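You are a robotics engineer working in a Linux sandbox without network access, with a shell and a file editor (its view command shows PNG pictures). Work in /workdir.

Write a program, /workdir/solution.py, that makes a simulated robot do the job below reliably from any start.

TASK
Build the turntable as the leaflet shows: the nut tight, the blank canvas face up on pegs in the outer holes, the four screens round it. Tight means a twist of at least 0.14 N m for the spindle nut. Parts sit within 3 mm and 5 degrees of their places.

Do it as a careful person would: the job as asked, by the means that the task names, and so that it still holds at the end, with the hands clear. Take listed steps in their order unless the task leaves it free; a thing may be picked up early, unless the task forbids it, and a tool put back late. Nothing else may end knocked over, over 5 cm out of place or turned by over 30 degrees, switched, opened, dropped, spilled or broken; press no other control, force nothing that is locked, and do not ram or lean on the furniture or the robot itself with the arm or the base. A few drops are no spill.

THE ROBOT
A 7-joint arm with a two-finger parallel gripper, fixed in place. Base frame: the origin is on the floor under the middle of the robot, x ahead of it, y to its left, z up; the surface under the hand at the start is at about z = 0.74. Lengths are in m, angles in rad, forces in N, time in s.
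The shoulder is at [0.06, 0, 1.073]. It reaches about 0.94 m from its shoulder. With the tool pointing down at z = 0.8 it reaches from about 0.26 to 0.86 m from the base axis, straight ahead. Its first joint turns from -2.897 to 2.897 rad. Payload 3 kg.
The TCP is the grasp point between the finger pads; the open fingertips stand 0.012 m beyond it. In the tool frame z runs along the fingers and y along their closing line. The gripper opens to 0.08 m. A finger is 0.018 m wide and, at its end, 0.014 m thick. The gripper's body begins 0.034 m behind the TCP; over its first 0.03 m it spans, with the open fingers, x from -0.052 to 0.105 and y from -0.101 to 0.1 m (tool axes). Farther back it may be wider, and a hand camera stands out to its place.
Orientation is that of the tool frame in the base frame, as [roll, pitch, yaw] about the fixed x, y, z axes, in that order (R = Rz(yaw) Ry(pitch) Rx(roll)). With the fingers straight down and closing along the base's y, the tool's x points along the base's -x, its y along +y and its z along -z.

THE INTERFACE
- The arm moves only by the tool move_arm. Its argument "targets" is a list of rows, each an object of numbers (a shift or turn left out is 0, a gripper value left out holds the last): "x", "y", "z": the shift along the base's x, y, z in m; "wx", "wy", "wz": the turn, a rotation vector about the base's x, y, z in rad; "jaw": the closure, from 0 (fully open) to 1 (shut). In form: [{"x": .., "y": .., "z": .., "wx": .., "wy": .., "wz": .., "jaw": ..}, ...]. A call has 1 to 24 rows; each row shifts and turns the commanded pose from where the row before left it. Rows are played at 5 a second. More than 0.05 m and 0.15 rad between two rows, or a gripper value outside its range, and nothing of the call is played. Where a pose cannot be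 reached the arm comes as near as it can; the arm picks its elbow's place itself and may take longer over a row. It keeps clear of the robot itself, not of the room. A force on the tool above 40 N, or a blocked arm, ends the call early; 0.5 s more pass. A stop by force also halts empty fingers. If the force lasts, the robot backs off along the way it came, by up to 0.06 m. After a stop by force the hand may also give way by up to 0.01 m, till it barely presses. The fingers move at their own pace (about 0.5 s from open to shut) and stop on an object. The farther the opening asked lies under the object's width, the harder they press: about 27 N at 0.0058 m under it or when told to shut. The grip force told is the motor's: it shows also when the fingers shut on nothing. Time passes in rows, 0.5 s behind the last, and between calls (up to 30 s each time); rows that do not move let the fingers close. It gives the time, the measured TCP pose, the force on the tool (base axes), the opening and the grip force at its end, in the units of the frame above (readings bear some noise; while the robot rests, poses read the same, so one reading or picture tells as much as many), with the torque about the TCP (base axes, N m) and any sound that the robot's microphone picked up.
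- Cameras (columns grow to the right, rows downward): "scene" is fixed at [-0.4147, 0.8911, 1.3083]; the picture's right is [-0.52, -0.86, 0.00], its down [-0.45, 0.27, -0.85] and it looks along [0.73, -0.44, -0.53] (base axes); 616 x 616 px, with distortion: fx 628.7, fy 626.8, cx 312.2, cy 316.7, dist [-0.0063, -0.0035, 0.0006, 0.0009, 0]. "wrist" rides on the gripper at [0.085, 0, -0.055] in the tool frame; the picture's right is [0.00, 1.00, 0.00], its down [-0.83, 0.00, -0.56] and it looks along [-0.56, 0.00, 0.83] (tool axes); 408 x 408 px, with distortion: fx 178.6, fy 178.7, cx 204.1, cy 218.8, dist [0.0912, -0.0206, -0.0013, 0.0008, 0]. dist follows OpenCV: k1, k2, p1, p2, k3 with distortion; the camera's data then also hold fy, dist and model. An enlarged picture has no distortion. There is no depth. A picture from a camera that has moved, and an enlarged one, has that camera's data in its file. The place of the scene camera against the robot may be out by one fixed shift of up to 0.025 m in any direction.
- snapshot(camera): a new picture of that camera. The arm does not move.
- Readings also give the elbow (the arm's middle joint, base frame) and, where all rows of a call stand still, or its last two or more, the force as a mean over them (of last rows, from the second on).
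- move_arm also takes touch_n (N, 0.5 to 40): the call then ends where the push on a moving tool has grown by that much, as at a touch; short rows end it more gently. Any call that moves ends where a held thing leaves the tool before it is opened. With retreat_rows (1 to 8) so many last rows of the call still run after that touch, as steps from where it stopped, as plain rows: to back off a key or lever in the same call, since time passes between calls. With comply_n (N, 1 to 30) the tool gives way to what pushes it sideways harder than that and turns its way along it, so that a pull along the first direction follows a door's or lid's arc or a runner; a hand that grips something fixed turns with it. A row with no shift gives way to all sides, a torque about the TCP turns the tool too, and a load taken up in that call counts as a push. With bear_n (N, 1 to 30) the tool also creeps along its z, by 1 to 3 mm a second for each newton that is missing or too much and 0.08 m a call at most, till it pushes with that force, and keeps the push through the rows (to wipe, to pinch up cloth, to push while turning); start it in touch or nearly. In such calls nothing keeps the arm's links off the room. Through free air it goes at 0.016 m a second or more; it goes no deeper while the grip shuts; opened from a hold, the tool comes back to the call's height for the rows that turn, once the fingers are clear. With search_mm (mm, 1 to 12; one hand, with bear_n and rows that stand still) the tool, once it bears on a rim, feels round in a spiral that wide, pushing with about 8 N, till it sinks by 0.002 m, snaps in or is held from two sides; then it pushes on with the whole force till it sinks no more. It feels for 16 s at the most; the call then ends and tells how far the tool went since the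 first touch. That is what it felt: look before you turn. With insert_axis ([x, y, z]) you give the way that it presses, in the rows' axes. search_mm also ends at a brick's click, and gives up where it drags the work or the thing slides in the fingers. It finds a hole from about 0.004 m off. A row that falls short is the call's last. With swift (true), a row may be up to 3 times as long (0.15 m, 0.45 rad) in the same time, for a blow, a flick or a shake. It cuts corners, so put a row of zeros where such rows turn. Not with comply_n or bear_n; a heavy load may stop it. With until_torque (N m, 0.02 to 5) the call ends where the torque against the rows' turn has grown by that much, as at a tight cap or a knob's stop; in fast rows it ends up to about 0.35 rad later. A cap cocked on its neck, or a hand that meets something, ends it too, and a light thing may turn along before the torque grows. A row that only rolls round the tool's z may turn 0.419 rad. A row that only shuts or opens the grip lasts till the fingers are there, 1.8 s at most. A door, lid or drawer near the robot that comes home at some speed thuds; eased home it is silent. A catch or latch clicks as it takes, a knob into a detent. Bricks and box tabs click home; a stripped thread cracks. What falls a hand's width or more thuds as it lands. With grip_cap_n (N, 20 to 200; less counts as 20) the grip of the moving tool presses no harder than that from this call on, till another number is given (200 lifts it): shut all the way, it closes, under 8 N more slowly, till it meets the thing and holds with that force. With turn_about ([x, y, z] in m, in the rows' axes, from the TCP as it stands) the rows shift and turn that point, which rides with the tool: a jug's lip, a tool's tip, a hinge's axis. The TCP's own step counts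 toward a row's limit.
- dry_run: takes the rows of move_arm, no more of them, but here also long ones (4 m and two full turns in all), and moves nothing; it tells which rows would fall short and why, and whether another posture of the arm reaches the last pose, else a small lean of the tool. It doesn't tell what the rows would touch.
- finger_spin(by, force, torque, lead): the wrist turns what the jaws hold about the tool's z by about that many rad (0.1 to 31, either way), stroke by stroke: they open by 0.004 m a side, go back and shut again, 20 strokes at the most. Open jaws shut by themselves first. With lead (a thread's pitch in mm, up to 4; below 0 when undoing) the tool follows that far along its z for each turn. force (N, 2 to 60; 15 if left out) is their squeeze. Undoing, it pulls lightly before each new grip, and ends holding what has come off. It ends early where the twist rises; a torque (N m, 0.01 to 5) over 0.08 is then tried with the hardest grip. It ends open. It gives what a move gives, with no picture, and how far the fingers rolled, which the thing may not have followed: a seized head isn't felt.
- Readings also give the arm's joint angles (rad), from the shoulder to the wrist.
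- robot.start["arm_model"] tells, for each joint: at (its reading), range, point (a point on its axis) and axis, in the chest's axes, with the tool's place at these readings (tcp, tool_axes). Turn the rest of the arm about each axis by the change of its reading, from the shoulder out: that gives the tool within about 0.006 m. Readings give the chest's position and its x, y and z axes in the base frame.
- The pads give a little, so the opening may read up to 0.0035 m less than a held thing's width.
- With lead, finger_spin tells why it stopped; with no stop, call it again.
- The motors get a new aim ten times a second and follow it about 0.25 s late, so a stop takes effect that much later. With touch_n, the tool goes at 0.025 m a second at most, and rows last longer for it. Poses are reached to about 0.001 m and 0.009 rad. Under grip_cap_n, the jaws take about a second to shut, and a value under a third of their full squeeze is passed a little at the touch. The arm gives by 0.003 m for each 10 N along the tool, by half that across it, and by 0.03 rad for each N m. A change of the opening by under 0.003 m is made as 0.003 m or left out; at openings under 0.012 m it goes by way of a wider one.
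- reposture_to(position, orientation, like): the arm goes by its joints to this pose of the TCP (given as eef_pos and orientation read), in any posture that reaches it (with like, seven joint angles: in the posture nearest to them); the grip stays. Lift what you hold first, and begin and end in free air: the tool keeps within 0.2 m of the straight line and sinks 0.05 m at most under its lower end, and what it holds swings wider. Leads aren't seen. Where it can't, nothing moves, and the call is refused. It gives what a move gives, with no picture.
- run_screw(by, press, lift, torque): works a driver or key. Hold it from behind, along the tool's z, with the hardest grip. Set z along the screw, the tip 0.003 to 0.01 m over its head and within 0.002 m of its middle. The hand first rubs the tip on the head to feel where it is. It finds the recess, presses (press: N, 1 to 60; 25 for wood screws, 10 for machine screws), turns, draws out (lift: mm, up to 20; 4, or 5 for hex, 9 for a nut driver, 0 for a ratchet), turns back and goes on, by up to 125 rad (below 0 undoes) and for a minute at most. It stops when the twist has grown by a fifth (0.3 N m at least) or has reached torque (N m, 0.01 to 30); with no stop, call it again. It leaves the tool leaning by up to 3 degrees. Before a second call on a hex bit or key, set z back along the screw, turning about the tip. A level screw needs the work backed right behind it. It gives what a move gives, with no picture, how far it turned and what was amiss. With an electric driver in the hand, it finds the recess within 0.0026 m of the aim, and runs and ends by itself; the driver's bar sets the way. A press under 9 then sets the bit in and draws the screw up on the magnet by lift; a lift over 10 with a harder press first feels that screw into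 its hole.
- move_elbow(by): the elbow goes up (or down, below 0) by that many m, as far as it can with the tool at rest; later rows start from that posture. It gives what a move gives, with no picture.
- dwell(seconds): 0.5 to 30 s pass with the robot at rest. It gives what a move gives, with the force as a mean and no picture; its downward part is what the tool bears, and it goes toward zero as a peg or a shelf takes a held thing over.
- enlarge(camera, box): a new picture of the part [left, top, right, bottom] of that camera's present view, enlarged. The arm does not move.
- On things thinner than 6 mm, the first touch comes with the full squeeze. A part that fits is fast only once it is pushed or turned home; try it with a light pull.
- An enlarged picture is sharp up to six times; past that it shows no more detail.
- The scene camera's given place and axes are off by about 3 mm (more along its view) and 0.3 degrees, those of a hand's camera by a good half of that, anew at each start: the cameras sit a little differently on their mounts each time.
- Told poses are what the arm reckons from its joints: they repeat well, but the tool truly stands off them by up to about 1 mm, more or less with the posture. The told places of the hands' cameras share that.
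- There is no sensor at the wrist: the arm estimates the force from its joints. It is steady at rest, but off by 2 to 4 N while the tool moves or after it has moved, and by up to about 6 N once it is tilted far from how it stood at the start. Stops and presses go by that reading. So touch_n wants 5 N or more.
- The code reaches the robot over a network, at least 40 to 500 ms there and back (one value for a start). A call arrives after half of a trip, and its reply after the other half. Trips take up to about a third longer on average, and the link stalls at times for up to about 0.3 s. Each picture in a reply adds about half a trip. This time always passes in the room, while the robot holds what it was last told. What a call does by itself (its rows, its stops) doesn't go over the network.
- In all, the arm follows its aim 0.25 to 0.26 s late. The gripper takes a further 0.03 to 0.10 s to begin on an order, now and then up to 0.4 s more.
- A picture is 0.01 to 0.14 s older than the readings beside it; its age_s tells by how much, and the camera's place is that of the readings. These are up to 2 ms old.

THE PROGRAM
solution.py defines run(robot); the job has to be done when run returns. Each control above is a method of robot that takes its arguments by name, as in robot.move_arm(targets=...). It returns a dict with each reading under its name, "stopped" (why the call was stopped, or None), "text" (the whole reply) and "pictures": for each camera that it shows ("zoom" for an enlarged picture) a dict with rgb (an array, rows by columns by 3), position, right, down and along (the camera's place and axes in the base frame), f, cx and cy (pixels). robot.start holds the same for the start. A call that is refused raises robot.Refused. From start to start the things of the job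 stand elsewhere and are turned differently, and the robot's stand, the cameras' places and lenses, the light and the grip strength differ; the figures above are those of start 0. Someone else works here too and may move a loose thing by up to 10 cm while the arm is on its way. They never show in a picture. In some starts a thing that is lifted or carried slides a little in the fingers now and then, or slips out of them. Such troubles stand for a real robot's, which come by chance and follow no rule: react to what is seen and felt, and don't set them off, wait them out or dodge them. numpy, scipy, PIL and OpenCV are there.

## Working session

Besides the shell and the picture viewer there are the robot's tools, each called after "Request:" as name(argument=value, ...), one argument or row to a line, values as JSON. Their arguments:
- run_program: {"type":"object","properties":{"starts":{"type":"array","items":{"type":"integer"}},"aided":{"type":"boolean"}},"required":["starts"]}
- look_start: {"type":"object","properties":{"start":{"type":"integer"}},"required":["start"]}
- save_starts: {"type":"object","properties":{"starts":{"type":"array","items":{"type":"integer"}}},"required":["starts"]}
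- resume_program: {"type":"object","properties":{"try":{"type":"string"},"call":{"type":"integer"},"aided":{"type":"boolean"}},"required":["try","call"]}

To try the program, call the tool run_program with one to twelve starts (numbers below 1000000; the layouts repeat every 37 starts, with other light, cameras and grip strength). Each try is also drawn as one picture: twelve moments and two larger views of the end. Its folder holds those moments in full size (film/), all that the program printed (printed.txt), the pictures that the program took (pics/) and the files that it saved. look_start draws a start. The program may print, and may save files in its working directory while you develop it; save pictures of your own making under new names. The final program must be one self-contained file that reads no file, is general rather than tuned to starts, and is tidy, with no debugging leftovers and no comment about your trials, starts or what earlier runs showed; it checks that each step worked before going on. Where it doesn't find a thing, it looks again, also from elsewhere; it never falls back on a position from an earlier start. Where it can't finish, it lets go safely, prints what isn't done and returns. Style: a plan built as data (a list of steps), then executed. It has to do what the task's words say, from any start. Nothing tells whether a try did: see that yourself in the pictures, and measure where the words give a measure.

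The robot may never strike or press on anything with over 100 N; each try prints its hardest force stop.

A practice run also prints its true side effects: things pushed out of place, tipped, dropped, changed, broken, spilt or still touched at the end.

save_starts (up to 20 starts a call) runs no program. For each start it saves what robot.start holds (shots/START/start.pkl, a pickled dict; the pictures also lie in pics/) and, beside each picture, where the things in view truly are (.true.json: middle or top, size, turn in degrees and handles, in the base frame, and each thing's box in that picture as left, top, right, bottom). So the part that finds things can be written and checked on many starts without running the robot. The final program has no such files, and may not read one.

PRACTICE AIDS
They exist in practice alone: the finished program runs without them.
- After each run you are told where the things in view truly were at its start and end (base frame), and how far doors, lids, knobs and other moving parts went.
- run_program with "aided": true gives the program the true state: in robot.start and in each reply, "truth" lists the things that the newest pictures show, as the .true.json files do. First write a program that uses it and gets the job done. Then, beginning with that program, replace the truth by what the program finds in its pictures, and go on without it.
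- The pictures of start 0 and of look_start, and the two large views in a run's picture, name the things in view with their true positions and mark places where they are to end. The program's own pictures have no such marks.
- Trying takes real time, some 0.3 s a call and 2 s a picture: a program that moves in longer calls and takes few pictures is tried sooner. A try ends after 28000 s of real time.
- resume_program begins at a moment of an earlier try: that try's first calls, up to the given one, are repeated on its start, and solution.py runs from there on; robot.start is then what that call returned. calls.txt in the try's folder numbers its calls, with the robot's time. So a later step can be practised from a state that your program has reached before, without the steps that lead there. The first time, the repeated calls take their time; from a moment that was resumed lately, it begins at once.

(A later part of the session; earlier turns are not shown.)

```bash
cd /workdir; cat src/g_handling.py src/h_building.py
```

```text
# ---------------------------------------------------------------- looking, taking and putting

FINE = 0.55 * MM
PEGS = [f"peg {k}" for k in (1, 2, 3, 4)]
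SCREENS = [f"screen {k}" for k in (1, 2, 3, 4)]
PARTS = ["yellow arm", "orange arm", "hub", "slide ring", "nut", "collar", *PEGS]


@dataclass
class Load:
    """What the hand holds: the grip as last seen, and where the thing was taken from."""
    thing: Thing
    grip: Grip
    source: np.ndarray


def corners(thing):
    return carry(thing.pose, thing.shape.corners)


def extent(thing):
    """What a close picture takes in: a screen's near end, and so much round the nut that its lobes blur."""
    if thing.shape is SCREEN:
        return carry(thing.pose, np.minimum(SCREEN.corners, (-0.03, 1, 1)))
    return carry(thing.pose, thing.shape.corners * ((2, 2, 1) if thing.shape is NUT else 1))


def differ(a, b, period, within=8 * MM):
    """Whether two poses of a thing differ by more than a survey can tell."""
    turned = abs(wrap(yaw_of(a) - yaw_of(b), period)) if period else np.linalg.norm(a[:3, 2] - b[:3, 2])
    return np.linalg.norm(at(a) - at(b)) > within or turned > 8 * DEG


class Worker:
    """Knows where things are, and moves them."""

    def __init__(self, robot):
        self.arm = Arm(robot)
        self.things, self.mounted = {}, []
        self.load = self.survey = None

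    def holds(self):
        """Whether the fingers are still kept apart by the load."""
        width = self.load.grip.width
        return self.arm.width > max(width - 6 * MM, width / 3)

    def others(self, *apart):
        return [t for t in self.things.values() if t not in (*apart, self.load and self.load.thing)]

    def picture(self, points, margin=8 * MM):
        """A picture of the points that knows what the load hides."""
        picture = self.arm.picture(points, margin)
        if self.load:
            picture.held = [Thing("load", self.load.thing.shape, picture.tool @ inv(self.load.grip.pose))]
        return picture

    def around(self, thing, within=0.12):
        return [t for t in self.others(thing) if t.shape is not SCREEN and distance(t, at(thing.pose)) < within]

    def room(self, *apart):
        return Room(self.arm.chain, self.others(*apart))

    def travel(self, posture):
        """Goes to a posture, as low as the things on the way allow."""
        arm, load = self.arm, self.load
        room = self.room()
        points = carry(inv(load.grip.pose), load.thing.shape.skin[::5]) if load else np.zeros((1, 3))
        points = np.r_[points, points + (0, 0, 15 * MM)]
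        ends = np.array([arm.joints, posture])
        tools, raised = arm.chain.forward(ends)[0], ends
        for level in tools[:, 2, 3].min() + np.arange(0, 0.3, 0.03):
            higher = arm.chain.solve(np.array([shift(z=max(level - T[2, 3], 0)) @ T for T in tools]), raised, relax=False)
            raised = np.where(np.isnan(higher), raised, higher)
            if room.passes(np.linspace(*raised, 4 + int(np.ptp(raised, axis=0).max() * 12)), arm.width, points):
                break
        else:
            raise Trouble("there is no free way for the arm")
        arm.go(moved_to(arm.tool, at(arm.tool) + at(arm.chain.forward(raised[0])[0][0]) - at(tools[0])))
        arm.swing(raised[1])
        arm.go(tools[1], 10 * MM)

    def visit(self, *tools):
        """Goes to the easiest of the tool's poses."""
        room = self.room()
        free = [T for T, gaps in zip(tools, room.hand_gaps(tools, 0, 0.08)) if gaps.min() > 20 * MM]
        cost, posture = min((room.reach([T], self.arm.joints) for T in free), key=lambda r: r[0], default=(0, None))
        if posture is None:
            raise Trouble("the hand cannot get to where it would look from")
        self.travel(posture)
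        self.arm.play([{}])

    def look_over_table(self, offset=0.0):
        """Finds all that is not yet mounted; offset turns the views to look from elsewhere."""
        pictures, azimuths = [], np.array([95, 52, 9, -34]) * DEG + offset
        for azimuth in azimuths[::1 if self.arm.joints[0] > 0.5 else -1]:
            above = moved_to(flat(0, 0, 0, azimuth), (*self.arm.chain.shoulder[:2], TABLE + 0.455))
            self.visit(pointing_down(carry(above, (0.45, 0, 0)), azimuth))
            pictures += self.arm.tiles()
        self.survey = Survey(pictures)
        before, base = dict(self.things), self.survey.find("base", [])
        if base is None:
            raise Trouble("the base is not found")
        if "base" not in self.things:
            self.things["base"], self.things["spindle"] = base, Thing("spindle", SPINDLE, base.pose)
            self.mounted = ["base", "spindle"]
        elif differ(base.pose, before["base"].pose, np.pi / 2):
            yaw = yaw_of(before["base"].pose)
            self.shift_all(self.mounted, flat(*at(base.pose), yaw + wrap(yaw_of(base.pose) - yaw, np.pi / 2))
                           @ inv(before["base"].pose))
        names = [name for name in ("canvas", *PARTS) if name not in self.mounted]
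        names[1:1] = [name for name in ("leaflet", "holder", "rack") if name not in self.things]
        self.things = {name: t for name, t in self.things.items() if name not in names}
        for name in sorted(names, key=lambda name: list(KINDS).index(name.rstrip(" 1234"))):
            thing = self.survey.find(name, self.others())
            if thing:
                same = [t.pose for t in before.values()
                        if t.shape is thing.shape and not differ(t.pose, thing.pose, kind_of(name).period, 6 * MM)]
                self.things[name] = Thing(name, thing.shape, [*same, thing.pose][0])
        if "canvas" in self.things and "stand" not in self.things:
            self.things["stand"] = Thing("stand", STAND, self.stand_pose())

    def stand_pose(self):
        """The stand under the canvas has its long side across the way from the base."""
        canvas = self.things["canvas"].pose
        x, y, _ = carry(inv(canvas), at(self.things["base"].pose))
        return canvas @ turn(z=np.pi / 2 * (abs(x) > abs(y)))

    def shift_all(self, names, change):
        for name in names:
            self.things[name].pose = change @ self.things[name].pose

    def locate(self, thing, pictures, spread, within=0.0, group=(), least=0.3):
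        """Measures a thing in close pictures; the things named in group go along with it."""
        trial, others = Thing(thing.name, thing.shape, thing.pose), self.around(thing)
        if within:
            snap(trial, pictures[-1:], others, within, 3 * DEG * (spread[5] > 0.05), blur=3.5)
        if fit(trial, pictures, spread, others, turn(z=yaw_of(thing.pose))) < least:
            raise Trouble(f"the {thing.name} is not where it was")
        level = moved_to(trial.pose, (*at(trial.pose)[:2], thing.pose[2, 3]))
        self.shift_all(group, level @ inv(thing.pose))
        if thing.name not in group:
            thing.pose = trial.pose

    def check_neighbours(self, thing):
        """Makes sure that the loose things round a thing still lie where they were seen."""
        near = [t for t in self.around(thing, 0.17) if t.name in PARTS and t.name not in self.mounted]
        picture = near and self.arm.picture(np.concatenate([corners(t) for t in near]))
        for other in near:
            points, _ = outline(other, picture, self.around(other))
            if len(points) > max(25, 0.6 * len(outline(other, picture, hand=False)[0])):
                self.locate(other, [picture], leeway(other), 6 * MM, least=0.22)

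    def take(self, thing, grip, stance):
        """Looks at the thing closely, grips it and lifts it."""
        arm, pictures = self.arm, []
        thing.pose = stance.pose
        arm.jaws(grip.opening)
        self.travel(stance.posture)
        self.check_neighbours(thing)
        for height, within in ((HOVER, 8 * MM), (0.045, 2 * MM)):
            arm.go(shift(z=height) @ thing.pose @ grip.pose, 10 * MM)
            pictures.append(arm.picture(extent(thing), 4 * MM + within))
            self.locate(thing, pictures, leeway(thing), within)
        if thing.shape is PEG and lies(thing):
            turn_cone_right(thing, pictures, self.around(thing))
            if thing.pose[:3, 2] @ stance.pose[:3, 2] < 0:
                raise Trouble("the peg lies the other way round")
        self.grasp(thing, grip)

    def grasp(self, thing, grip):
        arm, room = self.arm, self.room(thing)
        tool, slide = thing.pose @ grip.pose, room.way_out(thing)
        if room.hand_gaps([tool], grip.width, grip.opening).min() < 0.3 * MM:
            raise Trouble(f"there is no room for the fingers at the {thing.name}")
        arm.go(shift(z=np.ptp(corners(thing)[:, 2]).clip(0.015, 0.03)) @ tool, FINE)
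        arm.go(tool, FINE, speed=0.03, touch_n=8)
        arm.jaws(0, grip_cap_n=40)
        if not max(grip.width - 5 * MM, grip.width / 3) < arm.width < grip.width + 2 * MM:
            raise Trouble(f"the fingers did not get the {thing.name}")
        self.load = Load(thing, Grip(inv(thing.pose) @ arm.tool, grip.width, grip.opening), thing.pose)
        if slide.any():
            arm.go(shift(*slide + 0.7 * MM * UP) @ arm.tool, MM, speed=0.02, touch_n=10)
        arm.go(shift(z=0.03) @ arm.tool, speed=0.05)
        if self.see_load() > 6 * MM:
            rest = shift(*slide) @ self.load.source
            self.lower(moved_to(arm.tool @ inv(self.load.grip.pose), at(rest)), force=6)
            self.release(rest)
            raise Trouble(f"the {thing.name} slid in the fingers")

    def see_load(self):
        """Measures how the load sits in the fingers; returns how far it has slid."""
        arm, thing, grip = self.arm, self.load.thing, self.load.grip
        if not self.holds():
            raise Trouble(f"the {thing.name} has left the fingers")
        shape = slab(arm.width + 0.25 * MM) if thing.shape is CANVAS else thing.shape
        thing = Thing(thing.name, shape, arm.tool @ inv(grip.pose))
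        picture = arm.picture(extent(thing))
        thing.pose = picture.tool @ inv(grip.pose)
        if find_in_hand(thing, picture) < 0.25:
            raise Trouble(f"the {thing.name} is not seen in the fingers")
        before, grip.pose = grip.pose, inv(thing.pose) @ picture.tool
        return np.linalg.norm(at(grip.pose) - at(before))

    def bring(self, stance, entry, aim=None):
        """Carries the load to just above its entry into a seat; returns the seat's pose.

        aim measures the seat in the pictures so far and returns its pose.
        """
        arm, load, seat, pictures = self.arm, self.load, stance.pose, []
        self.travel(stance.posture)
        for height in (entry + 0.04, entry + 0.01):
            arm.go(shift(z=height) @ seat @ load.grip.pose, MM)
            self.see_load()
            seat = aim(pictures) if aim else seat
        if self.room().hand_gaps([seat @ load.grip.pose], load.grip.width, load.grip.opening).min() < 0.1 * MM:
            raise Trouble(f"the {load.thing.name} has slid too far in the fingers")
        arm.go(shift(z=entry + 3 * MM) @ seat @ load.grip.pose, FINE)
        return seat

    def lower(self, seat, beyond=2.5 * MM, force=7):
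        """Lowers the load till it touches; returns how far above the seat that is."""
        arm, grip = self.arm, self.load.grip
        stopped = arm.move(shift(z=-beyond) @ seat @ grip.pose, speed=0.02, touch_n=force)
        if not self.holds():
            raise Trouble("the hand was " + str(stopped))
        return (arm.tool @ inv(grip.pose))[2, 3] - seat[2, 3]

    def release(self, rest):
        """Opens the fingers and backs off upward; rest is where the thing should then be."""
        arm, load = self.arm, self.load
        arm.jaws(load.grip.opening)
        load.thing.pose, self.load = rest, None
        arm.go(shift(z=0.02) @ arm.tool, speed=0.05)
        arm.go(shift(z=0.035) @ arm.tool)

    def set_down(self, stance):
        """Puts the load on the table, or back where it came from."""
        seat = self.bring(stance, 0.02)
        self.lower(seat, force=6)
        self.release(seat)

    def put_back(self):
        """Lowers the load by feel where it came from."""
        arm, load = self.arm, self.load
        stance = self.room().stance([load.source], turns_of(load.thing), load.grip, arm.joints)
        seat = stance.pose if stance else shift(z=3 * MM) @ load.source
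        self.visit(shift(z=HOVER) @ seat @ load.grip.pose)
        arm.go(shift(z=0.03) @ seat @ load.grip.pose, FINE)
        self.lower(seat, force=6)
        self.release(seat)

    def move_aside(self, thing, suits):
        """Lays a thing on a free spot from which it can go on, as told by suits."""
        room, pose = self.room(thing), thing.pose
        level = TABLE + (12 * MM if lies(thing) else kind_of(thing.name).foot)
        yaws = np.arange(0, 2 * np.pi, np.pi / 4) if lies(thing) or thing.shape in (YELLOW, ORANGE) else [0]
        for spot in itertools.islice(self.survey.free_spots(self.others(thing), self.arm.chain.shoulder), 6):
            for yaw in sorted(yaws, key=lambda yaw: abs(wrap(yaw))):
                goal = moved_to(turn(z=yaw) @ pose, (*spot, level))
                laid = Thing(thing.name, thing.shape, goal)
                skin = carry(goal, thing.shape.skin)
                if room.tree.query(skin)[0].min() > 15 * MM and self.survey.on_table(skin) and suits(laid):
                    plan = room.transfer(thing, [goal], self.arm.joints)
                    if plan:
                        self.take(thing, *plan[:2])
                        self.set_down(plan[2])
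                        return True
        return False

    def fetch(self, thing, goals, grips=None):
        """Takes a thing so that it can go to one of the goals; returns the stance there."""
        def plan_for(candidate, *apart):
            return self.room(thing, *apart).transfer(candidate, goals, self.arm.joints, grips)

        if self.load:
            stance = self.room().stance(goals, turns_of(thing), self.load.grip, self.arm.joints)
            if not stance:
                raise Trouble(f"there is no way to bring the {thing.name}")
            return stance
        for _ in range(3):
            plan = plan_for(thing)
            if plan:
                self.take(thing, *plan[:2])
                return plan[2]
            loose = [t for t in self.around(thing) if t.name in PARTS and t.name not in self.mounted]
            loose.sort(key=lambda t: distance(t, at(thing.pose)))
            can_take = self.room(thing).transfer(thing, [thing.pose], self.arm.joints)
            if not (can_take and self.move_aside(thing, plan_for)
                    or any(self.move_aside(other, lambda laid: distance(laid, at(thing.pose)) > 0.08) for other in loose)):
                break
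        raise Trouble(f"there is no way to take the {thing.name}")


# ---------------------------------------------------------------- the turntable

SPINDLE_TOP = 72 * MM


class Builder(Worker):
    """The steps of the leaflet."""

    def need(self, name):
        if name not in self.things:
            raise Trouble(f"the {name} is not found")
        return self.things[name]

    def prepare(self):
        """Measures how the camera sits on the hand, then finds the parts."""
        self.arm.error, share = camera_error(self.arm.finger_pictures())
        if share < 0.25:
            self.arm.go(shift(z=0.05) @ self.arm.tool @ turn(z=0.5))
            raise Trouble("the fingers are not seen clearly")
        self.look_over_table()

    def measure_base(self):
        base, pictures = self.need("base"), []
        headings = yaw_of(base.pose) + np.arange(4) * np.pi / 2
        self.visit(*[pointing_down(at(base.pose) + 0.19 * UP, heading) for heading in headings])
        pictures = [self.arm.picture(carry(base.pose, post) + 0.03 * UP, 0.045) for post in grid(*[(-0.12, 0.12)] * 2, (0,))]
        self.locate(base, pictures, leeway(base), 0, self.mounted, least=0.2)

    def aim_by(self, guide, seat):
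        """Measures a mounted part anew, for a seat that goes along with it."""
        relative, turns = inv(guide.pose) @ seat, guide.name in self.turning()

        def aim(pictures):
            points = corners(guide) if turns else carry(guide.pose, [(0, 0, 0.04), (0, 0, SPINDLE_TOP)])
            middle = at(guide.pose @ relative)
            pictures.append(self.picture(np.clip(points, middle - 0.07, middle + 0.07), 8 * MM if turns else 14 * MM))
            self.locate(guide, pictures, np.r_[1.5 * MM, 1.5 * MM, 0.4 * MM, 0, 0, 0.03 * turns],
                        3 * MM * (len(pictures) == 1), self.turning() if turns else self.mounted, least=0.22)
            return guide.pose @ relative
        return aim

    def seat(self, stance, entry, aim, beyond=2.5 * MM):
        """Lowers the load into its seat, with new looks and more feeling if it is held up."""
        for attempt in range(3):
            seat = self.bring(stance, entry, aim)
            left = self.lower(seat, beyond)
            if left > 2 * MM:
                left = self.lower(seat, beyond, force=12)
            if left < 2 * MM:
                return seat
            self.arm.go(shift(z=entry + 0.02 - left) @ self.arm.tool, speed=0.04)
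        raise Trouble(f"the {self.load.thing.name} does not go home")

    def sits(self, thing, seat, play=0.0, within=2.2 * MM):
        """Whether a picture shows the thing in the seat; play is how far it may lie to the side."""
        seen = Thing(thing.name, thing.shape, seat)
        picture = self.arm.picture(corners(seen) if play else extent(seen))
        others = [t for t in self.around(seen) if t is not thing]
        if play:
            snap(seen, [picture], others, play, play * 8, blur=2.5)
        spread = np.r_[MM + play, MM + play, 2 * MM, 0.02, 0.02, 0.04 * bool(kind_of(thing.name).period)]
        share = fit(seen, [picture], spread, others)
        off = untwist(inv(seat) @ seen.pose)
        return share > 0.38 and np.linalg.norm(off[:3]) < within and np.linalg.norm(off[3:]) < 4 * DEG

    def confirm(self, thing, **tolerance):
        """Checks that a thing sits where it was put, and counts it as mounted."""
        if not self.sits(thing, thing.pose, **tolerance):
            raise Trouble(f"the {thing.name} does not sit right")
        self.mounted.append(thing.name)

    def thread_on(self, name, height, guide="spindle", quarters=(0,), drop=0.0):
        """Puts a part on the spindle, at a height over the table, turned by quarters from its guide."""
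        thing, axle, guide = self.need(name), self.things["spindle"].pose, self.things[guide]
        yaw = yaw_of(guide.pose)
        goals = [flat(*at(axle) + (height + drop) * UP, yaw + k * np.pi / 2) for k in quarters]
        stance = self.fetch(thing, goals)
        seat = self.seat(stance, SPINDLE_TOP - height - drop, self.aim_by(guide, stance.pose), 0 if drop else 2.5 * MM)
        self.release(shift(z=-drop) @ seat)
        self.confirm(thing)

    def tighten_nut(self, torque):
        arm, nut, axle = self.arm, self.need("nut"), self.things["spindle"].pose
        upright = [grip for grip in grips_for(nut) if grip.pose[2, 2] < -0.9999]
        stance = self.fetch(nut, [axle @ shift(z=SPINDLE_TOP - MM)], upright)
        seat = self.seat(stance, MM, self.aim_by(self.things["spindle"], stance.pose))
        self.load = None
        for _ in range(6):
            stopped = arm.note(arm.robot.finger_spin(by=20, force=15, torque=torque, lead=1.25))
            if stopped and "torque asked" in stopped:
                break
        else:
            raise Trouble("the nut does not get tight")
        nut.pose = seat @ shift(z=-7 * MM)
        arm.go(shift(z=0.045) @ arm.tool)
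        self.confirm(nut)

    def holes(self):
        """The outer holes of the cross that have no peg yet, as the arm and the peg's pose there."""
        seats = [(self.things[name], shift(x, 0, 24 * MM)) for name in ("yellow arm", "orange arm") for x in (-0.08, 0.08)]
        pegs = [at(self.things[name].pose) for name in PEGS if name in self.mounted]
        return [(bar, hole) for bar, hole in seats if all(np.linalg.norm(at(bar.pose @ hole) - peg) > 0.03 for peg in pegs)]

    def turning(self):
        return [name for name in self.mounted if name not in ("base", "spindle", "nut", *SCREENS)]

    def insert_peg(self):
        holes = self.holes()
        goals = [bar.pose @ hole for bar, hole in holes]
        pegs = [self.things[name] for name in PEGS if name in self.things and name not in self.mounted]
        if not pegs:
            raise Trouble("no loose peg is found")
        pegs.sort(key=lambda peg: not lies(peg))
        plans = ((peg, self.room(peg).transfer(peg, goals, self.arm.joints)) for peg in pegs)
        peg = next((peg for peg, plan in plans if plan and plan[1].cost < 4), pegs[0])
        stance = self.fetch(peg, goals)
        self.release(self.seat(stance, 13 * MM, self.aim_by(holes[stance.goal][0], stance.pose), 1.5 * MM))
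        self.confirm(peg)

    def recover(self, attempt):
        """Frees the hand and looks over the table again."""
        arm = self.arm
        if self.load and not self.holds():
            self.load = None
        if not self.load:
            arm.jaws(max(arm.width, 0.015) + 4 * MM)
        arm.go(shift(z=0.06) @ arm.tool, speed=0.05)
        if self.load and self.load.thing.shape is not SCREEN:
            self.put_back()
        if self.things:
            self.look_over_table(attempt * 12 * DEG)
```

```bash
cd /workdir; cat src/i_canvas.py src/j_screens.py src/z_run.py dev/hook.py dev/resume.py dev/build.sh
```

```text
# ---------------------------------------------------------------- the canvas

STAND_EDGE = shift(65 * MM), 19 * DEG


def side_grip(side):
    """The tool in the canvas's frame: from -x, off the middle, with the camera looking at that corner."""
    return from_axes((0, side, 0), (0, 0, side), (1, 0, 0), (-63 * MM, side * 49 * MM, CANVAS_THICK / 2))


def peg_line(grip):
    """The line on which a tipped canvas touches the two pegs that are farthest from the hand."""
    return turn(z=-np.sign(grip[1, 3]) * np.pi / 4) @ shift(60.5 * MM), 21 * DEG


def tipped(rest, hinge, share=1.0):
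    """A canvas tipped from its rest by a share of the angle; a hinge is a frame and an angle about its y."""
    frame, angle = hinge
    return rest @ frame @ turn(y=share * angle) @ inv(frame)


def tipping(rest, hinge, grip, count=18):
    """The hand's poses and openings from beside a level canvas to a flat grip on the tipped one.

    The gripper's body is too wide for a level grip so near the table. So the hand comes in steeply,
    and flattens as its lower pad raises the canvas's edge.
    """
    below = -np.sign(grip[2, 1])

    def hand(share, drop=0.0, slack=2.5 * MM):
        pitch = (1 - share) * 45 * DEG
        opening = (CANVAS_THICK + 18 * MM * np.sin(pitch) + slack) / np.cos(pitch)
        heel = tipped(rest, hinge, share) @ grip @ shift(0, below * CANVAS_THICK / 2, -6 * MM)
        return shift(z=-drop) @ heel @ turn(x=-below * pitch) @ shift(0, -below * opening / 2, 6 * MM), opening

    under, wide = hand(0, 4 * MM, 12 * MM)
    outside = shift(*-28 * MM * rest[:3, 0]) @ under
    return [(outside, wide), (under, wide), hand(0, 2 * MM, 7 * MM), *map(hand, np.linspace(0, 1, count))]


class CanvasLayer(Builder):
    """Takes the canvas from its stand to the pegs."""

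    def way_cost(self, rest, hinge, grip, near):
        """What a tipping way costs, and the postures above its open and its shut end."""
        room, way = self.room(self.things["canvas"]), tipping(rest, hinge, grip, 4)
        tools = [shift(z=HOVER) @ way[0][0], *[tool for tool, _ in way], shift(z=HOVER) @ way[-1][0]]
        crowded = crowding(np.min([room.hand_gaps([tool], opening, opening, RISE[:1])[0] for tool, opening in way], axis=0))
        cost, posture = room.reach(tools, near) if np.isfinite(crowded) else (np.inf, None)
        return crowded + cost, posture

    def canvas_seat(self, quarters):
        return self.things["yellow arm"].pose @ flat(0, 0, 34 * MM, quarters * np.pi / 2)

    def plan_canvas(self):
        """The best way to take the canvas: its pose, the grip, the arm's posture and the side of the cross."""
        plans, near = [], self.arm.joints
        for grip in map(side_grip, (-1, 1)):
            puts = [self.way_cost(self.canvas_seat(k), peg_line(grip), grip, near)[0] for k in range(4)]
            for rest in (self.stand_pose() @ turn(z=k * np.pi) for k in range(2)):
                cost, posture = self.way_cost(rest, STAND_EDGE, grip, near)
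                plans.append((cost + min(puts), rest, grip, posture, np.argmin(puts)))
        cost, *plan = min(plans, key=lambda plan: plan[0])
        if np.isinf(cost):
            raise Trouble("there is no way to take the canvas")
        return plan

    def take_canvas(self, canvas, grip, posture):
        arm, pictures = self.arm, []
        arm.jaws(tipping(canvas.pose, STAND_EDGE, grip)[0][1])
        self.travel(posture)
        for height, within in ((HOVER, 8 * MM), (0.04, 2 * MM)):
            arm.go(shift(z=height) @ tipping(canvas.pose, STAND_EDGE, grip)[0][0], 10 * MM)
            pictures.append(arm.picture(corners(canvas)))
            self.locate(canvas, pictures, leeway(canvas), within, ["stand"])
        (outside, _), (under, _), *raising = tipping(canvas.pose, STAND_EDGE, grip)
        arm.go(outside, MM, touch_n=8)
        arm.go(under, MM, touch_n=8)
        arm.follow(raising, touch_n=15)
        arm.jaws(0, grip_cap_n=40)
        if not CANVAS_THICK / 2 < arm.width < CANVAS_THICK + 3 * MM:
            raise Trouble("the fingers did not get the canvas")
        self.load = Load(canvas, Grip(grip, arm.width, 0.02), canvas.pose)
        arm.go(shift(z=0.05) @ arm.tool, speed=0.05)

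    def level_canvas(self, seat, hinge):
        """Sets the tipped canvas on its hinge line, lets it down and draws the fingers out."""
        arm, load = self.arm, self.load
        if self.lower(seat, 0, force=6) > 5 * MM:
            raise Trouble("the canvas is held up")
        rest = seat @ inv(tipped(np.eye(4), hinge))
        (outside, _), *way = tipping(rest, hinge, load.grip.pose)
        load.thing.pose, self.load = rest, None
        arm.follow(way[::-1], touch_n=15)
        arm.go(outside, touch_n=8)
        arm.go(shift(z=0.07) @ arm.tool)

    def lay_canvas(self):
        arm, canvas = self.arm, self.need("canvas")
        canvas.pose, grip, posture, quarters = self.plan_canvas()
        self.take_canvas(canvas, grip, posture)
        rest, hinge = self.canvas_seat(quarters), peg_line(grip)
        seat, posture = tipped(rest, hinge), self.way_cost(rest, hinge, grip, arm.joints)[1]
        stance = Stance(0, seat, arm.chain.solve(shift(z=HOVER) @ seat @ grip, posture)[0], 0)
        guide = self.things[("orange arm", "yellow arm")[quarters % 2]]
        self.level_canvas(self.bring(stance, 16 * MM, self.aim_by(guide, seat)), hinge)
        self.mounted.append("canvas")

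    def put_back(self):
        load = self.load
        if load.thing.shape is not CANVAS:
            return super().put_back()
        seat = tipped(load.source, STAND_EDGE)
        self.visit(shift(z=HOVER) @ seat @ load.grip.pose)
        self.arm.go(shift(z=0.02) @ seat @ load.grip.pose, FINE)
        return self.level_canvas(seat, STAND_EDGE)

    def look_down(self):
        """Brings the hand over the middle of the turntable."""
        base = self.things["base"].pose
        self.visit(*[base @ turn(z=k * np.pi / 2) @ pointing_down((0.02, 0, 0.2), 0) for k in range(4)])

    def nudge(self, side):
        """Pushes the canvas's -x side into line, with a finger on either side of the peg."""
        arm = self.arm
        tools = [side @ pointing_down((-84.1 * MM, 0, 16 * MM), heading) for heading in (0, np.pi)]
        back = shift(*-12 * MM * side[:3, 0])
        self.visit(*[shift(z=0.06) @ back @ tool for tool in tools])
        tool = min(tools, key=lambda tool: -tool[:3, 0] @ arm.tool[:3, 0])
        arm.go(back @ tool, FINE, touch_n=7)
        arm.move(tool, speed=0.02, touch_n=7)
        arm.go(back @ arm.tool)
        arm.go(shift(z=0.06) @ arm.tool)

    def centre_canvas(self):
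        canvas = self.things["canvas"]
        self.arm.jaws(0.07)
        self.look_down()
        if not self.sits(canvas, canvas.pose, play=7 * MM, within=1.7 * MM):
            for k in range(4):
                self.nudge(self.canvas_seat(k))
            self.look_down()
            if not self.sits(canvas, canvas.pose, play=7 * MM, within=2.5 * MM):
                raise Trouble("the canvas does not sit right")


# ---------------------------------------------------------------- the screens

BASE_SLOTS = [turn(z=k * np.pi / 2) @ shift(0, 124.2 * MM, 14 * MM) for k in range(4)]
POST_HEIGHT = 50 * MM


class ScreenSetter(CanvasLayer):
    """Takes the screens from their rack to the slots of the base."""

    def find_screens(self):
        """Tells the screens in the rack apart, from close above it."""
        rack = self.need("rack")
        self.visit(*[rack.pose @ turn(z=a) @ pointing_down((x, 0, 0.2), 0) for a in (0, np.pi) for x in (-0.05, -0.1)])
        pictures = [self.arm.picture(corners(rack), 0.04)]
        self.locate(rack, pictures, leeway(rack), 0.045)
        rack.shape = BARE_RACK
        self.things.update({name: Thing(name, SCREEN, rack.pose @ slot) for name, slot in zip(SCREENS, RACK_SLOTS)})

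    def aim_at_slot(self, seat):
        base = self.things["base"]
        relative = inv(base.pose) @ seat

        def aim(pictures):
            posts = carry(base.pose @ relative, grid((-0.124, 0.124), (0,), (0, POST_HEIGHT)))
            pictures += [self.picture(posts, 0.02), self.picture(posts[:2], 0.02)]
            self.locate(base, pictures, np.r_[1.5 * MM, 1.5 * MM, 0.4 * MM, 0, 0, 0.005],
                        3 * MM * (len(pictures) == 2), self.mounted)
            return base.pose @ relative
        return aim

    def set_screen(self):
        base = self.things["base"]
        standing = [at(self.things[name].pose) for name in SCREENS if name in self.mounted]
        goals = [base.pose @ slot for slot in BASE_SLOTS]
        goals = [goal for goal in goals if all(np.linalg.norm(at(goal) - other) > 0.05 for other in standing)]
        screens = [self.things[name] for name in SCREENS if name in self.things and name not in self.mounted]
        screen = self.load.thing if self.load else screens[0]
        stance = self.fetch(screen, goals)
        self.release(self.seat(stance, POST_HEIGHT, self.aim_at_slot(stance.pose)))
        self.arm.go(shift(*0.5 * (at(base.pose) - at(screen.pose))[:2], 0.04) @ self.arm.tool)
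        self.confirm(screen, play=2.5 * MM, within=3 * MM)

    def inspect(self):
        """Looks once more at the canvas and the screens, and takes the hand away."""
        self.arm.jaws(0.08)
        self.look_down()
        wrong = [name for name in ("canvas", *SCREENS)
                 if not self.sits(self.things[name], self.things[name].pose, play=2.5 * MM, within=3 * MM)]
        self.arm.go(shift(z=0.1) @ self.arm.tool)
        if wrong:
            raise Trouble("not seen in place: " + ", ".join(wrong))


PLAN = [
    ("find the parts", Builder.prepare, {}),
    ("measure the base", Builder.measure_base, {}),
    ("slide ring on the spindle", Builder.thread_on, dict(name="slide ring", height=14 * MM, drop=19 * MM)),
    ("hub on the ring", Builder.thread_on, dict(name="hub", height=26 * MM)),
    ("yellow arm in the hub", Builder.thread_on, dict(name="yellow arm", height=40 * MM, guide="hub", quarters=(0, 1))),
    ("orange arm across it", Builder.thread_on, dict(name="orange arm", height=40 * MM, guide="yellow arm", quarters=(1,))),
    ("collar on the cross", Builder.thread_on, dict(name="collar", height=54 * MM)),
    ("nut tight", Builder.tighten_nut, dict(torque=0.2)),
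    *[(f"peg {k} in an outer hole", Builder.insert_peg, {}) for k in (1, 2, 3, 4)],
    ("canvas on the pegs", ScreenSetter.lay_canvas, {}),
    ("canvas between the cones", ScreenSetter.centre_canvas, {}),
    ("measure the base again", Builder.measure_base, {}),
    ("find the screens", ScreenSetter.find_screens, {}),
    *[(f"screen {k} in its slots", ScreenSetter.set_screen, {}) for k in (1, 2, 3, 4)],
    ("last look", ScreenSetter.inspect, {}),
]
ATTEMPTS = 4


def run(robot):
    builder = ScreenSetter(robot)
    for index, (title, step, arguments) in enumerate(PLAN):
        for attempt in range(ATTEMPTS):
            try:
                if attempt:
                    builder.recover(attempt - 1)
                step(builder, **arguments)
                break
            except Trouble as trouble:
                print(f"{title}: {trouble}")
        else:
            print("Not done: " + "; ".join(title for title, _, _ in PLAN[index:]))
            return


# ---- development hook
import pickle, time, traceback, sys
LOG = []; FITS = []; TAG = ['']; EXTRA = {}; TRACE = []; LAST = {}
def trace(*a): TRACE.append(f"{LAST.get('t',0):6.1f} c{LAST.get('n',0)} " + ' '.join(str(x) for x in a))
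class Spy:
    def __init__(s, r): s.r = r; s.start = r.start; s.Refused = r.Refused
    def __getattr__(s, n):
        def call(**k):
            r = getattr(s.r, n)(**k); LAST['n'] = LAST.get('n', 0) + 1; LAST['t'] = r.get('time_s', LAST.get('t', 0))
            if r.get('truth'): LAST['truth'] = r['truth']
            odd = {a: b for a, b in r.items() if b and a not in ('time_s','eef_pos','orientation','force','torque','width','finger_force','joint angles','elbow','chest position','chest axes','text','pictures','truth','mean force','mean torque') and not a.startswith(('joints allow','stopped in row'))}
            if odd.get('stopped'): odd['stopped'] = odd['stopped'][:60]
            if odd: trace('   ', n, odd, 'tcp', np.round(r.get('eef_pos', 0), 4), 'F', r.get('force'), 'w', r.get('width'))
            return r
        return call
_crop = Arm.crop
def _logged(self, middle, size):
    p = _crop(self, middle, size); p.n = len(LOG); p.truth = LAST.get('truth')
    LOG.append(dict(rgb=cv2.imencode('.png', np.uint8(p.rgb))[1], f=p.f, centre=p.centre, tool=p.tool, mount=p.mount, opening=p.opening, error=self.error, q=self.joints, tag=TAG[0], truth=p.truth))
    return p
Arm.crop = _logged
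_fit = fit
def fit(thing, pictures, spread, others=(), axes=None, **k):
    before = thing.pose; sh = _fit(thing, pictures, spread, others, axes, **k)
    who = sys._getframe(1).f_code.co_name
    if who not in ('settle', 'find_in_hand'): report(who, thing, before, pictures, sh, others, axes)
    return sh
_fih = find_in_hand
def find_in_hand(thing, picture):
    before = thing.pose; sh = _fih(thing, picture); report('see_load', thing, before, [picture], sh, (), picture.tool); return sh
def report(who, thing, before, pictures, sh, others, axes):
    if 1:
        who = sys._getframe(3).f_code.co_name if who == 'locate' else who
        W = LAST['b'].things.get(thing.name); ref = W.pose if W is not None and W is not thing else before
        if who == 'see_load': ref = pictures[-1].tool @ inv(LAST['b'].load.grip.pose)
        F = axes if who == 'see_load' else moved_to(axes if axes is not None else np.eye(4), at(ref)); d = untwist(inv(F) @ thing.pose @ inv(ref) @ F)
        tr = ''
        if pictures[-1].truth:
            c = carry(thing.pose, (thing.shape.corners.min(0) + thing.shape.corners.max(0)) / 2)
            t = min(pictures[-1].truth, key=lambda t: np.linalg.norm(c - t['centre']))
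            if thing.name != 'spindle': tr = f"| true-est {((t['centre'] - c) * 1e3).round(1)} tilt {t['tilt']}"
        trace(f'{who} {thing.name} p{pictures[-1].n} sh {sh:.2f} d', (d[:3] * 1e3).round(1), (d[3:] / DEG).round(1), 'at', at(thing.pose).round(4), tr)
        FITS.append(dict(who=who, solids=thing.shape.solids if thing.name == 'canvas' else None, name=thing.name, pose=thing.pose, ref=ref, pics=[p.n for p in pictures], share=sh, others=[(t.name, t.pose) for t in others]))
def _wrap(cls, name, after=None):
    f = getattr(cls, name)
    def g(self, *a, **k):
        LAST['b'] = self; TAG[0] = name
        try: r = f(self, *a, **k)
        except Trouble as e: trace('!!', name, e); raise
        if after: trace(name, after(self, r, *a, **k))
        return r
    setattr(cls, name, g)
_wrap(Worker, '__init__')
_wrap(Worker, 'look_over_table', lambda b, r, *a: ' '.join(f"{n}{'(L)' * int(lies(t))}{at(t.pose)[:2].round(3)}" for n, t in b.things.items() if n not in b.mounted))
_wrap(Worker, 'lower', lambda b, r, *a, **k: f'left {r*1e3:.1f}')
_wrap(Worker, 'take', lambda b, r, t, g, s: f'{t.name} lean {np.arctan2(-g.pose[2,0],-g.pose[2,2])/DEG:.0f} cost {s.cost:.1f} w {b.arm.width} F {b.arm.reply["finger_force"]}')
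_wrap(CanvasLayer, 'take_canvas', lambda b, *a: f'w {b.arm.width} F {b.arm.reply["finger_force"]}')
for _n in ('travel', 'release', 'move_aside'): _wrap(Worker, _n)
_wrap(CanvasLayer, 'nudge', lambda b, *a: f'F {b.arm.reply["force"]}')
_run = run
def run(robot):
    np.set_printoptions(precision=4, suppress=True, linewidth=170)
    t0 = time.process_time()
    try: _run(Spy(robot))
    except BaseException: trace(traceback.format_exc()); print(traceback.format_exc()[-600:])
    finally:
        trace('cpu', time.process_time() - t0)
        b = LAST['b']
        pickle.dump(dict(log=LOG, fits=FITS, things=[(n, t.pose) for n, t in b.things.items()], mounted=b.mounted, **EXTRA), open('log.pkl', 'wb')); open('trace.txt', 'w').write('\n'.join(TRACE) + '\n')

def restore(robot, run, cls):
    import pickle
    D = pickle.load(open(f'/workdir/runs/{run}/log.pkl', 'rb')); b = cls(robot)
    b.arm.error = D['log'][-1]['error']; b.mounted = D['mounted']
    SH = lambda n: {'spindle': SPINDLE, 'stand': STAND, 'screen': SCREEN, 'rack': RACK}.get(n.rstrip(' 1234')) or kind_of(n).shape
    b.things = {n: Thing(n, SH(n), T) for n, T in D['things']}
    return b
cd /workdir; cat src/[a-y]_*.py ${1:-src/z_run.py} dev/hook.py > solution.py; python -m py_compile solution.py && python -m pyflakes solution.py 2>/dev/null; wc -l solution.py
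```

```bash
cd /workdir; cut -c1-230 runs/025_start20/trace.txt | sed -n 1,200p | grep -n "screen\|stopped" | head -50; ls runs | tail -30; ls runs/025_start20
```

```text
21: 874.5 c115 find_screens rack p13 sh 0.58 d [-0.7  0.5  0.7] [-0.  0.  0.] at [-0.01    0.7142  0.7464] | true-est [-10.   10.8   0.1] tilt 1
22: 878.2 c118 take screen 1 p14 sh 0.89 d [ 0.3 -2.   0.1] [-1.  0.  0.] at [0.0255 0.6789 0.7464] | true-est [0.1 0.5 0.1] tilt 1
23: 880.2 c120 take screen 1 p15 sh 0.83 d [-0.1  0.   0.1] [-0.1 -0.   0. ] at [0.0254 0.6788 0.7465] | true-est [ 0.3  0.5 -0. ] tilt 1
24: 896.1 c133 see_load screen 1 p16 sh 0.76 d [-0.2 -0.4  0.6] [-0.3 -0.1 -0. ] at [0.025  0.6797 0.7762] | true-est [-0.5 -0.1 -0.7] tilt 1
25: 896.1 c133 take screen 1 lean 0 cost 2.9 w 0.0029 F 41.3
26: 902.2 c137 see_load screen 1 p17 sh 0.88 d [-0.   0.   0.3] [ 0.   0.1 -0. ] at [0.1858 0.4932 0.8451] | true-est [ 0.3 -0.2 -0.6] tilt 0
28: 906.5 c142 see_load screen 1 p20 sh 0.90 d [-0.   0.   0.1] [ 0.   0.1 -0. ] at [0.1845 0.4925 0.8143] | true-est [ 0.5 -0.5  0.2] tilt 0
31: 923.7 c155 sits screen 1 p23 sh 0.68 d [-1.2 -0.5 -0.4] [ 0.2  0.3 -0.1] at [0.1831 0.4914 0.7542] | true-est [1.6 0.8 0.3] tilt 0
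32: 928.1 c158 take screen 2 p24 sh 0.88 d [ 1.7 -4.6 -0. ] [-0.5 -0.   0.1] at [0.0057 0.7007 0.7463] | true-est [-1.4 -0.   0.2] tilt 1
33: 930.1 c160 take screen 2 p25 sh 0.83 d [ 0.   0.  -0.2] [0. 0. 0.] at [0.0057 0.7008 0.7462] | true-est [-1.4 -0.   0.3] tilt 1
34: 943.9 c170     move_arm {'stopped': 'stopped in row 5: the force on the tool passed its limit at ', 'stops so far': '1, the hardest at 40 N'} tcp [-0.027   0.6686  0.8679] F [-2.3, 0.5, -0.1] w 0.0029
35: 943.9 c170 !! take the hand was stopped in row 5: the force on the tool passed its limit at 40 N (the readings are from after the stop); the commanded pose is now the measured one
45: 967.3 c203 look_over_table leaflet[0.38  0.674] holder[0.579 0.28 ] rack[-0.01   0.714] stand[0.108 0.596] screen 2[0.006 0.701] screen 3[-0.021  0.725] screen 4[-0.044  0.748]
50: 979.3 c208 see_load screen 2 p50 sh 0.66 d [-29.    0.1  73.5] [-0.3  1.1  0.1] at [0.3397 0.5094 0.7712] | true-est [-10.3 -50.4 -19.7] tilt 0
54: 983.7 c213 see_load screen 2 p53 sh 0.75 d [-6.3 -0.4 13.7] [-0.3  4.9  0.1] at [0.3634 0.4856 0.7955] | true-est [-31.7 -28.7 -43.9] tilt 0
65: 999.0 c224 sits screen 2 p56 sh 0.26 d [ 4.4  3.8 -0.5] [ 0.5 -1.   0.8] at [0.3636 0.4948 0.754 ] | true-est [ 12.4 -20.4  26.5] tilt 15
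68:    try: b.set_screen()
70:  File "solution.py", line 1632, in set_screen
71:    stance = self.fetch(screen, goals)
85:    raise Trouble("the hand was " + stopped)
86:<run_path>.Trouble: the hand was stopped in row 5: the force on the tool passed its limit at 40 N (the readings are from after the stop); the commanded pose is now the measured one
95:    print(e); b.recover(0); b.set_screen()
97:  File "solution.py", line 1635, in set_screen
98:    self.confirm(screen, play=2.5 * MM, within=3 * MM)
102:<run_path>.Trouble: the screen 2 does not sit right
013_start20
014_start0
014_start20
014_start3
014_start5
015_start0
016_start1
016_start18
016_start2
016_start22
016_start25
016_start27
016_start29
016_start3
016_start31
016_start32
016_start4
016_start7
017_start17
017_start20
018_start17
018_start20
019_start20
020_start20
021_start20
022_start15
022_start20
023_start20
024_start20
025_start20
calls.txt
film
film.png
log.pkl
pics
printed.txt
solution.py
trace.txt
```

```bash
cd /workdir; sed -n 30,66p runs/025_start20/trace.txt | cut -c1-330; sed -n 560,580p runs/025_start20/calls.txt | cut -c1-260; grep -n "screen 4" -A3 runs/024_start20/trace.txt | cut -c1-260 | head -40
```

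```text
 917.8 c150 lower left -0.8
 923.7 c155 sits screen 1 p23 sh 0.68 d [-1.2 -0.5 -0.4] [ 0.2  0.3 -0.1] at [0.1831 0.4914 0.7542] | true-est [1.6 0.8 0.3] tilt 0
 928.1 c158 take screen 2 p24 sh 0.88 d [ 1.7 -4.6 -0. ] [-0.5 -0.   0.1] at [0.0057 0.7007 0.7463] | true-est [-1.4 -0.   0.2] tilt 1
 930.1 c160 take screen 2 p25 sh 0.83 d [ 0.   0.  -0.2] [0. 0. 0.] at [0.0057 0.7008 0.7462] | true-est [-1.4 -0.   0.3] tilt 1
 943.9 c170     move_arm {'stopped': 'stopped in row 5: the force on the tool passed its limit at ', 'stops so far': '1, the hardest at 40 N'} tcp [-0.027   0.6686  0.8679] F [-2.3, 0.5, -0.1] w 0.0029
 943.9 c170 !! take the hand was stopped in row 5: the force on the tool passed its limit at 40 N (the readings are from after the stop); the commanded pose is now the measured one
 946.1 c171     move_arm {'stops so far': '1, the hardest at 40 N'} tcp [-0.0274  0.6679  0.9285] F [-0.3, 0.5, -0.2] w 0.0029
 948.8 c172     reposture_to {'stops so far': '1, the hardest at 40 N'} tcp [0.0209 0.4483 1.1954] F [-2.1, 1.0, 0.4] w 0.0029
 949.7 c173     move_arm {'stops so far': '1, the hardest at 40 N'} tcp [0.0209 0.4484 1.1951] F [-2.3, 1.6, 0.4] w 0.0029
 954.5 c180     reposture_to {'stops so far': '1, the hardest at 40 N'} tcp [0.3382 0.3544 1.1946] F [-0.4, 1.5, 0.0] w 0.0029
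 955.5 c181     move_arm {'stops so far': '1, the hardest at 40 N'} tcp [0.3373 0.3541 1.1951] F [-0.3, 1.0, 0.4] w 0.0029
 960.6 c188     reposture_to {'stops so far': '1, the hardest at 40 N'} tcp [0.5046 0.0697 1.1954] F [-1.7, 2.0, 1.2] w 0.0029
 961.6 c189     move_arm {'stops so far': '1, the hardest at 40 N'} tcp [0.5045 0.0702 1.1955] F [-1.6, 2.0, 1.2] w 0.0029
 966.3 c196     reposture_to {'stops so far': '1, the hardest at 40 N'} tcp [ 0.4331 -0.2523  1.1952] F [-0.3, -0.1, 0.4] w 0.0029
 967.3 c197     move_arm {'stops so far': '1, the hardest at 40 N'} tcp [ 0.433  -0.2516  1.1949] F [-0.4, -0.2, 0.3] w 0.0029
 967.3 c203 look_over_table leaflet[0.38  0.674] holder[0.579 0.28 ] rack[-0.01   0.714] stand[0.108 0.596] screen 2[0.006 0.701] screen 3[-0.021  0.725] screen 4[-0.044  0.748]
 974.4 c204     reposture_to {'stops so far': '1, the hardest at 40 N'} tcp [0.5735 0.0909 1.0946] F [-1.0, 0.7, 1.4] w 0.0029
 976.7 c205     reposture_to {'stops so far': '1, the hardest at 40 N'} tcp [0.3914 0.4585 0.9789] F [-1.7, 0.3, 0.8] w 0.0029
 978.1 c206     move_arm {'stops so far': '1, the hardest at 40 N'} tcp [0.3925 0.4576 0.9495] F [-1.5, 0.0, 1.1] w 0.0029
 979.3 c207     move_arm {'stops so far': '1, the hardest at 40 N'} tcp [0.3919 0.4581 0.94  ] F [0.0, -0.3, 1.3] w 0.0029
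 979.3 c208 see_load screen 2 p50 sh 0.66 d [-29.    0.1  73.5] [-0.3  1.1  0.1] at [0.3397 0.5094 0.7712] | true-est [-10.3 -50.4 -19.7] tilt 0
 979.3 c210 aim base p52 sh 0.69 d [-0.6  0.4  0.3] [-0. -0.  0.] at [0.2711 0.4035 0.7408] | true-est [0.9 0.5 2.7] tilt 0
 982.6 c211     move_arm {'stops so far': '1, the hardest at 40 N'} tcp [0.412 0.436 0.982] F [-1.3, 1.2, 0.1] w 0.0029
 983.7 c212     move_arm {'stops so far': '1, the hardest at 40 N'} tcp [0.413  0.4364 0.9815] F [-1.7, 1.2, -0.3] w 0.0029
 983.7 c213 see_load screen 2 p53 sh 0.75 d [-6.3 -0.4 13.7] [-0.3  4.9  0.1] at [0.3634 0.4856 0.7955] | true-est [-31.7 -28.7 -43.9] tilt 0
 983.7 c215 aim base p55 sh 0.62 d [ 0.   0.  -0.1] [-0. -0. -0.] at [0.2711 0.4035 0.7405] | true-est [0.9 0.5 3. ] tilt 0
 986.9 c216     move_arm {'stops so far': '1, the hardest at 40 N'} tcp [0.4181 0.4303 0.9879] F [-1.8, 0.3, 0.9] w 0.0029
 988.0 c217     move_arm {'stops so far': '1, the hardest at 40 N'} tcp [0.4183 0.4304 0.9876] F [-1.2, -0.4, 0.9] w 0.0029
 989.1 c218     move_arm {'stops so far': '1, the hardest at 40 N'} tcp [0.4183 0.4302 0.9884] F [-1.5, -0.6, 0.3] w 0.0029
 992.9 c219     move_arm {'stops so far': '1, the hardest at 40 N'} tcp [0.418  0.4302 0.9327] F [-0.2, -0.5, 1.1] w 0.0029
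 992.9 c219 lower left -2.4
 994.3 c220     move_arm {'stops so far': '1, the hardest at 40 N'} tcp [0.418  0.4303 0.9329] F [-0.2, -0.5, 1.9] w 0.011
 995.8 c221     move_arm {'stops so far': '1, the hardest at 40 N'} tcp [0.4183 0.4302 0.9531] F [-0.2, -0.7, 1.2] w 0.011
 997.2 c222     move_arm {'stops so far': '1, the hardest at 40 N'} tcp [0.4179 0.4299 0.9877] F [-1.8, -0.9, 1.0] w 0.011
 999.0 c223     move_arm {'stops so far': '1, the hardest at 40 N'} tcp [0.3732 0.3867 1.0278] F [-0.6, -0.3, 2.1] w 0.011
 999.0 c224 sits screen 2 p56 sh 0.26 d [ 4.4  3.8 -0.5] [ 0.5 -1.   0.8] at [0.3636 0.4948 0.754 ] | true-est [ 12.4 -20.4  26.5] tilt 15
 999.0 c224 Traceback (most recent call last):
560 930.1 s move_arm
561 930.3 s enlarge
562 931.6 s move_arm
563 932.8 s move_arm
564 934.0 s move_arm
565 935.1 s move_arm
566 936.3 s move_arm
567 938.4 s move_arm
568 939.6 s move_arm
569 940.8 s move_arm
570 942.1 s move_arm
571 943.9 s move_arm
572 946.1 s move_arm
573 948.8 s reposture_to
574 949.7 s move_arm
575 950.0 s enlarge
576 950.3 s enlarge
577 950.7 s enlarge
578 951.1 s enlarge
579 951.5 s enlarge
580 951.8 s enlarge
33: 208.8 c178 take screen 4 p72 sh 0.78 d [ 0.6  0.4 -0. ] [-0.  0.  0.] at [-0.0435  0.7487  0.7462] | true-est [ 0.5 -1.7  0.3] tilt 1
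34: 211.6 c180 take screen 4 p73 sh 0.78 d [-0.6 -1.2  0.1] [-0.6  0.   0. ] at [-0.043   0.7474  0.7463] | true-est [ 0.5 -0.8  0.2] tilt 1
35: 219.6 c185 take screen 4 lean 0 cost 0.5 w 0.002 F 40.6
36: 231.5 c194 see_edge_on screen 4 p76 sh 0.58 d [ 464.4  140.9 -104. ] [  0.4  -2.  -90.2] at [0.1838 0.318  0.8486] | true-est [  3.5  -1.2 -24.1] tilt 1
37- 231.5 c196 aim base p78 sh 0.70 d [-0.3 -0.2  0.3] [-0.  0.  0.] at [0.273  0.4047 0.7416] | true-est [-0.   0.3  1.9] tilt 0
38: 234.9 c200 see_edge_on screen 4 p81 sh 0.66 d [468.7 141.5 -72.4] [ -1.8  -0.2 -90.3] at [0.1867 0.3145 0.8158] | true-est [  1.2   0.8 -20.3] tilt 0
39- 234.9 c202 aim base p83 sh 0.68 d [-0.   0.1  0. ] [-0.  0.  0.] at [0.2729 0.4047 0.7417] | true-est [0.1 0.3 1.8] tilt 0
40- 243.3 c206     move_arm {'stopped': 'stopped in row 11: the force on the tool changed by as much '} tcp [0.2178 0.2851 0.8695] F [-0.4, -1.2, 1.1] w 0.002
41- 243.3 c206 lower left 18.7
--
44: 252.2 c215 see_edge_on screen 4 p86 sh 0.78 d [ 467.   142.9 -101.1] [ -1.   -0.4 -90.3] at [0.1851 0.3154 0.8466] | true-est [  0.9   1.4 -21.1] tilt 1
45- 252.2 c217 aim base p88 sh 0.72 d [ 0.1 -0.2  0.1] [-0.  0.  0.] at [0.2731 0.4046 0.7418] | true-est [-0.1  0.4  1.7] tilt 0
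46: 256.8 c222 see_edge_on screen 4 p91 sh 0.53 d [468.9 141.8 -67.3] [ -1.7  -0.3 -90.3] at [0.1864 0.3145 0.8135] | true-est [  1.5   0.4 -18. ] tilt 1
47- 256.8 c224 aim base p93 sh 0.68 d [-0.1  0.1 -0.2] [-0.  0.  0.] at [0.273  0.4047 0.7415] | true-est [0.  0.3 2. ] tilt 0
48- 266.5 c229     move_arm {'stopped': 'stopped in row 10: the force on the tool changed by as much '} tcp [0.2179 0.2847 0.8695] F [0.1, 0.3, 2.8] w 0.002
49- 266.5 c229 lower left 18.7
```

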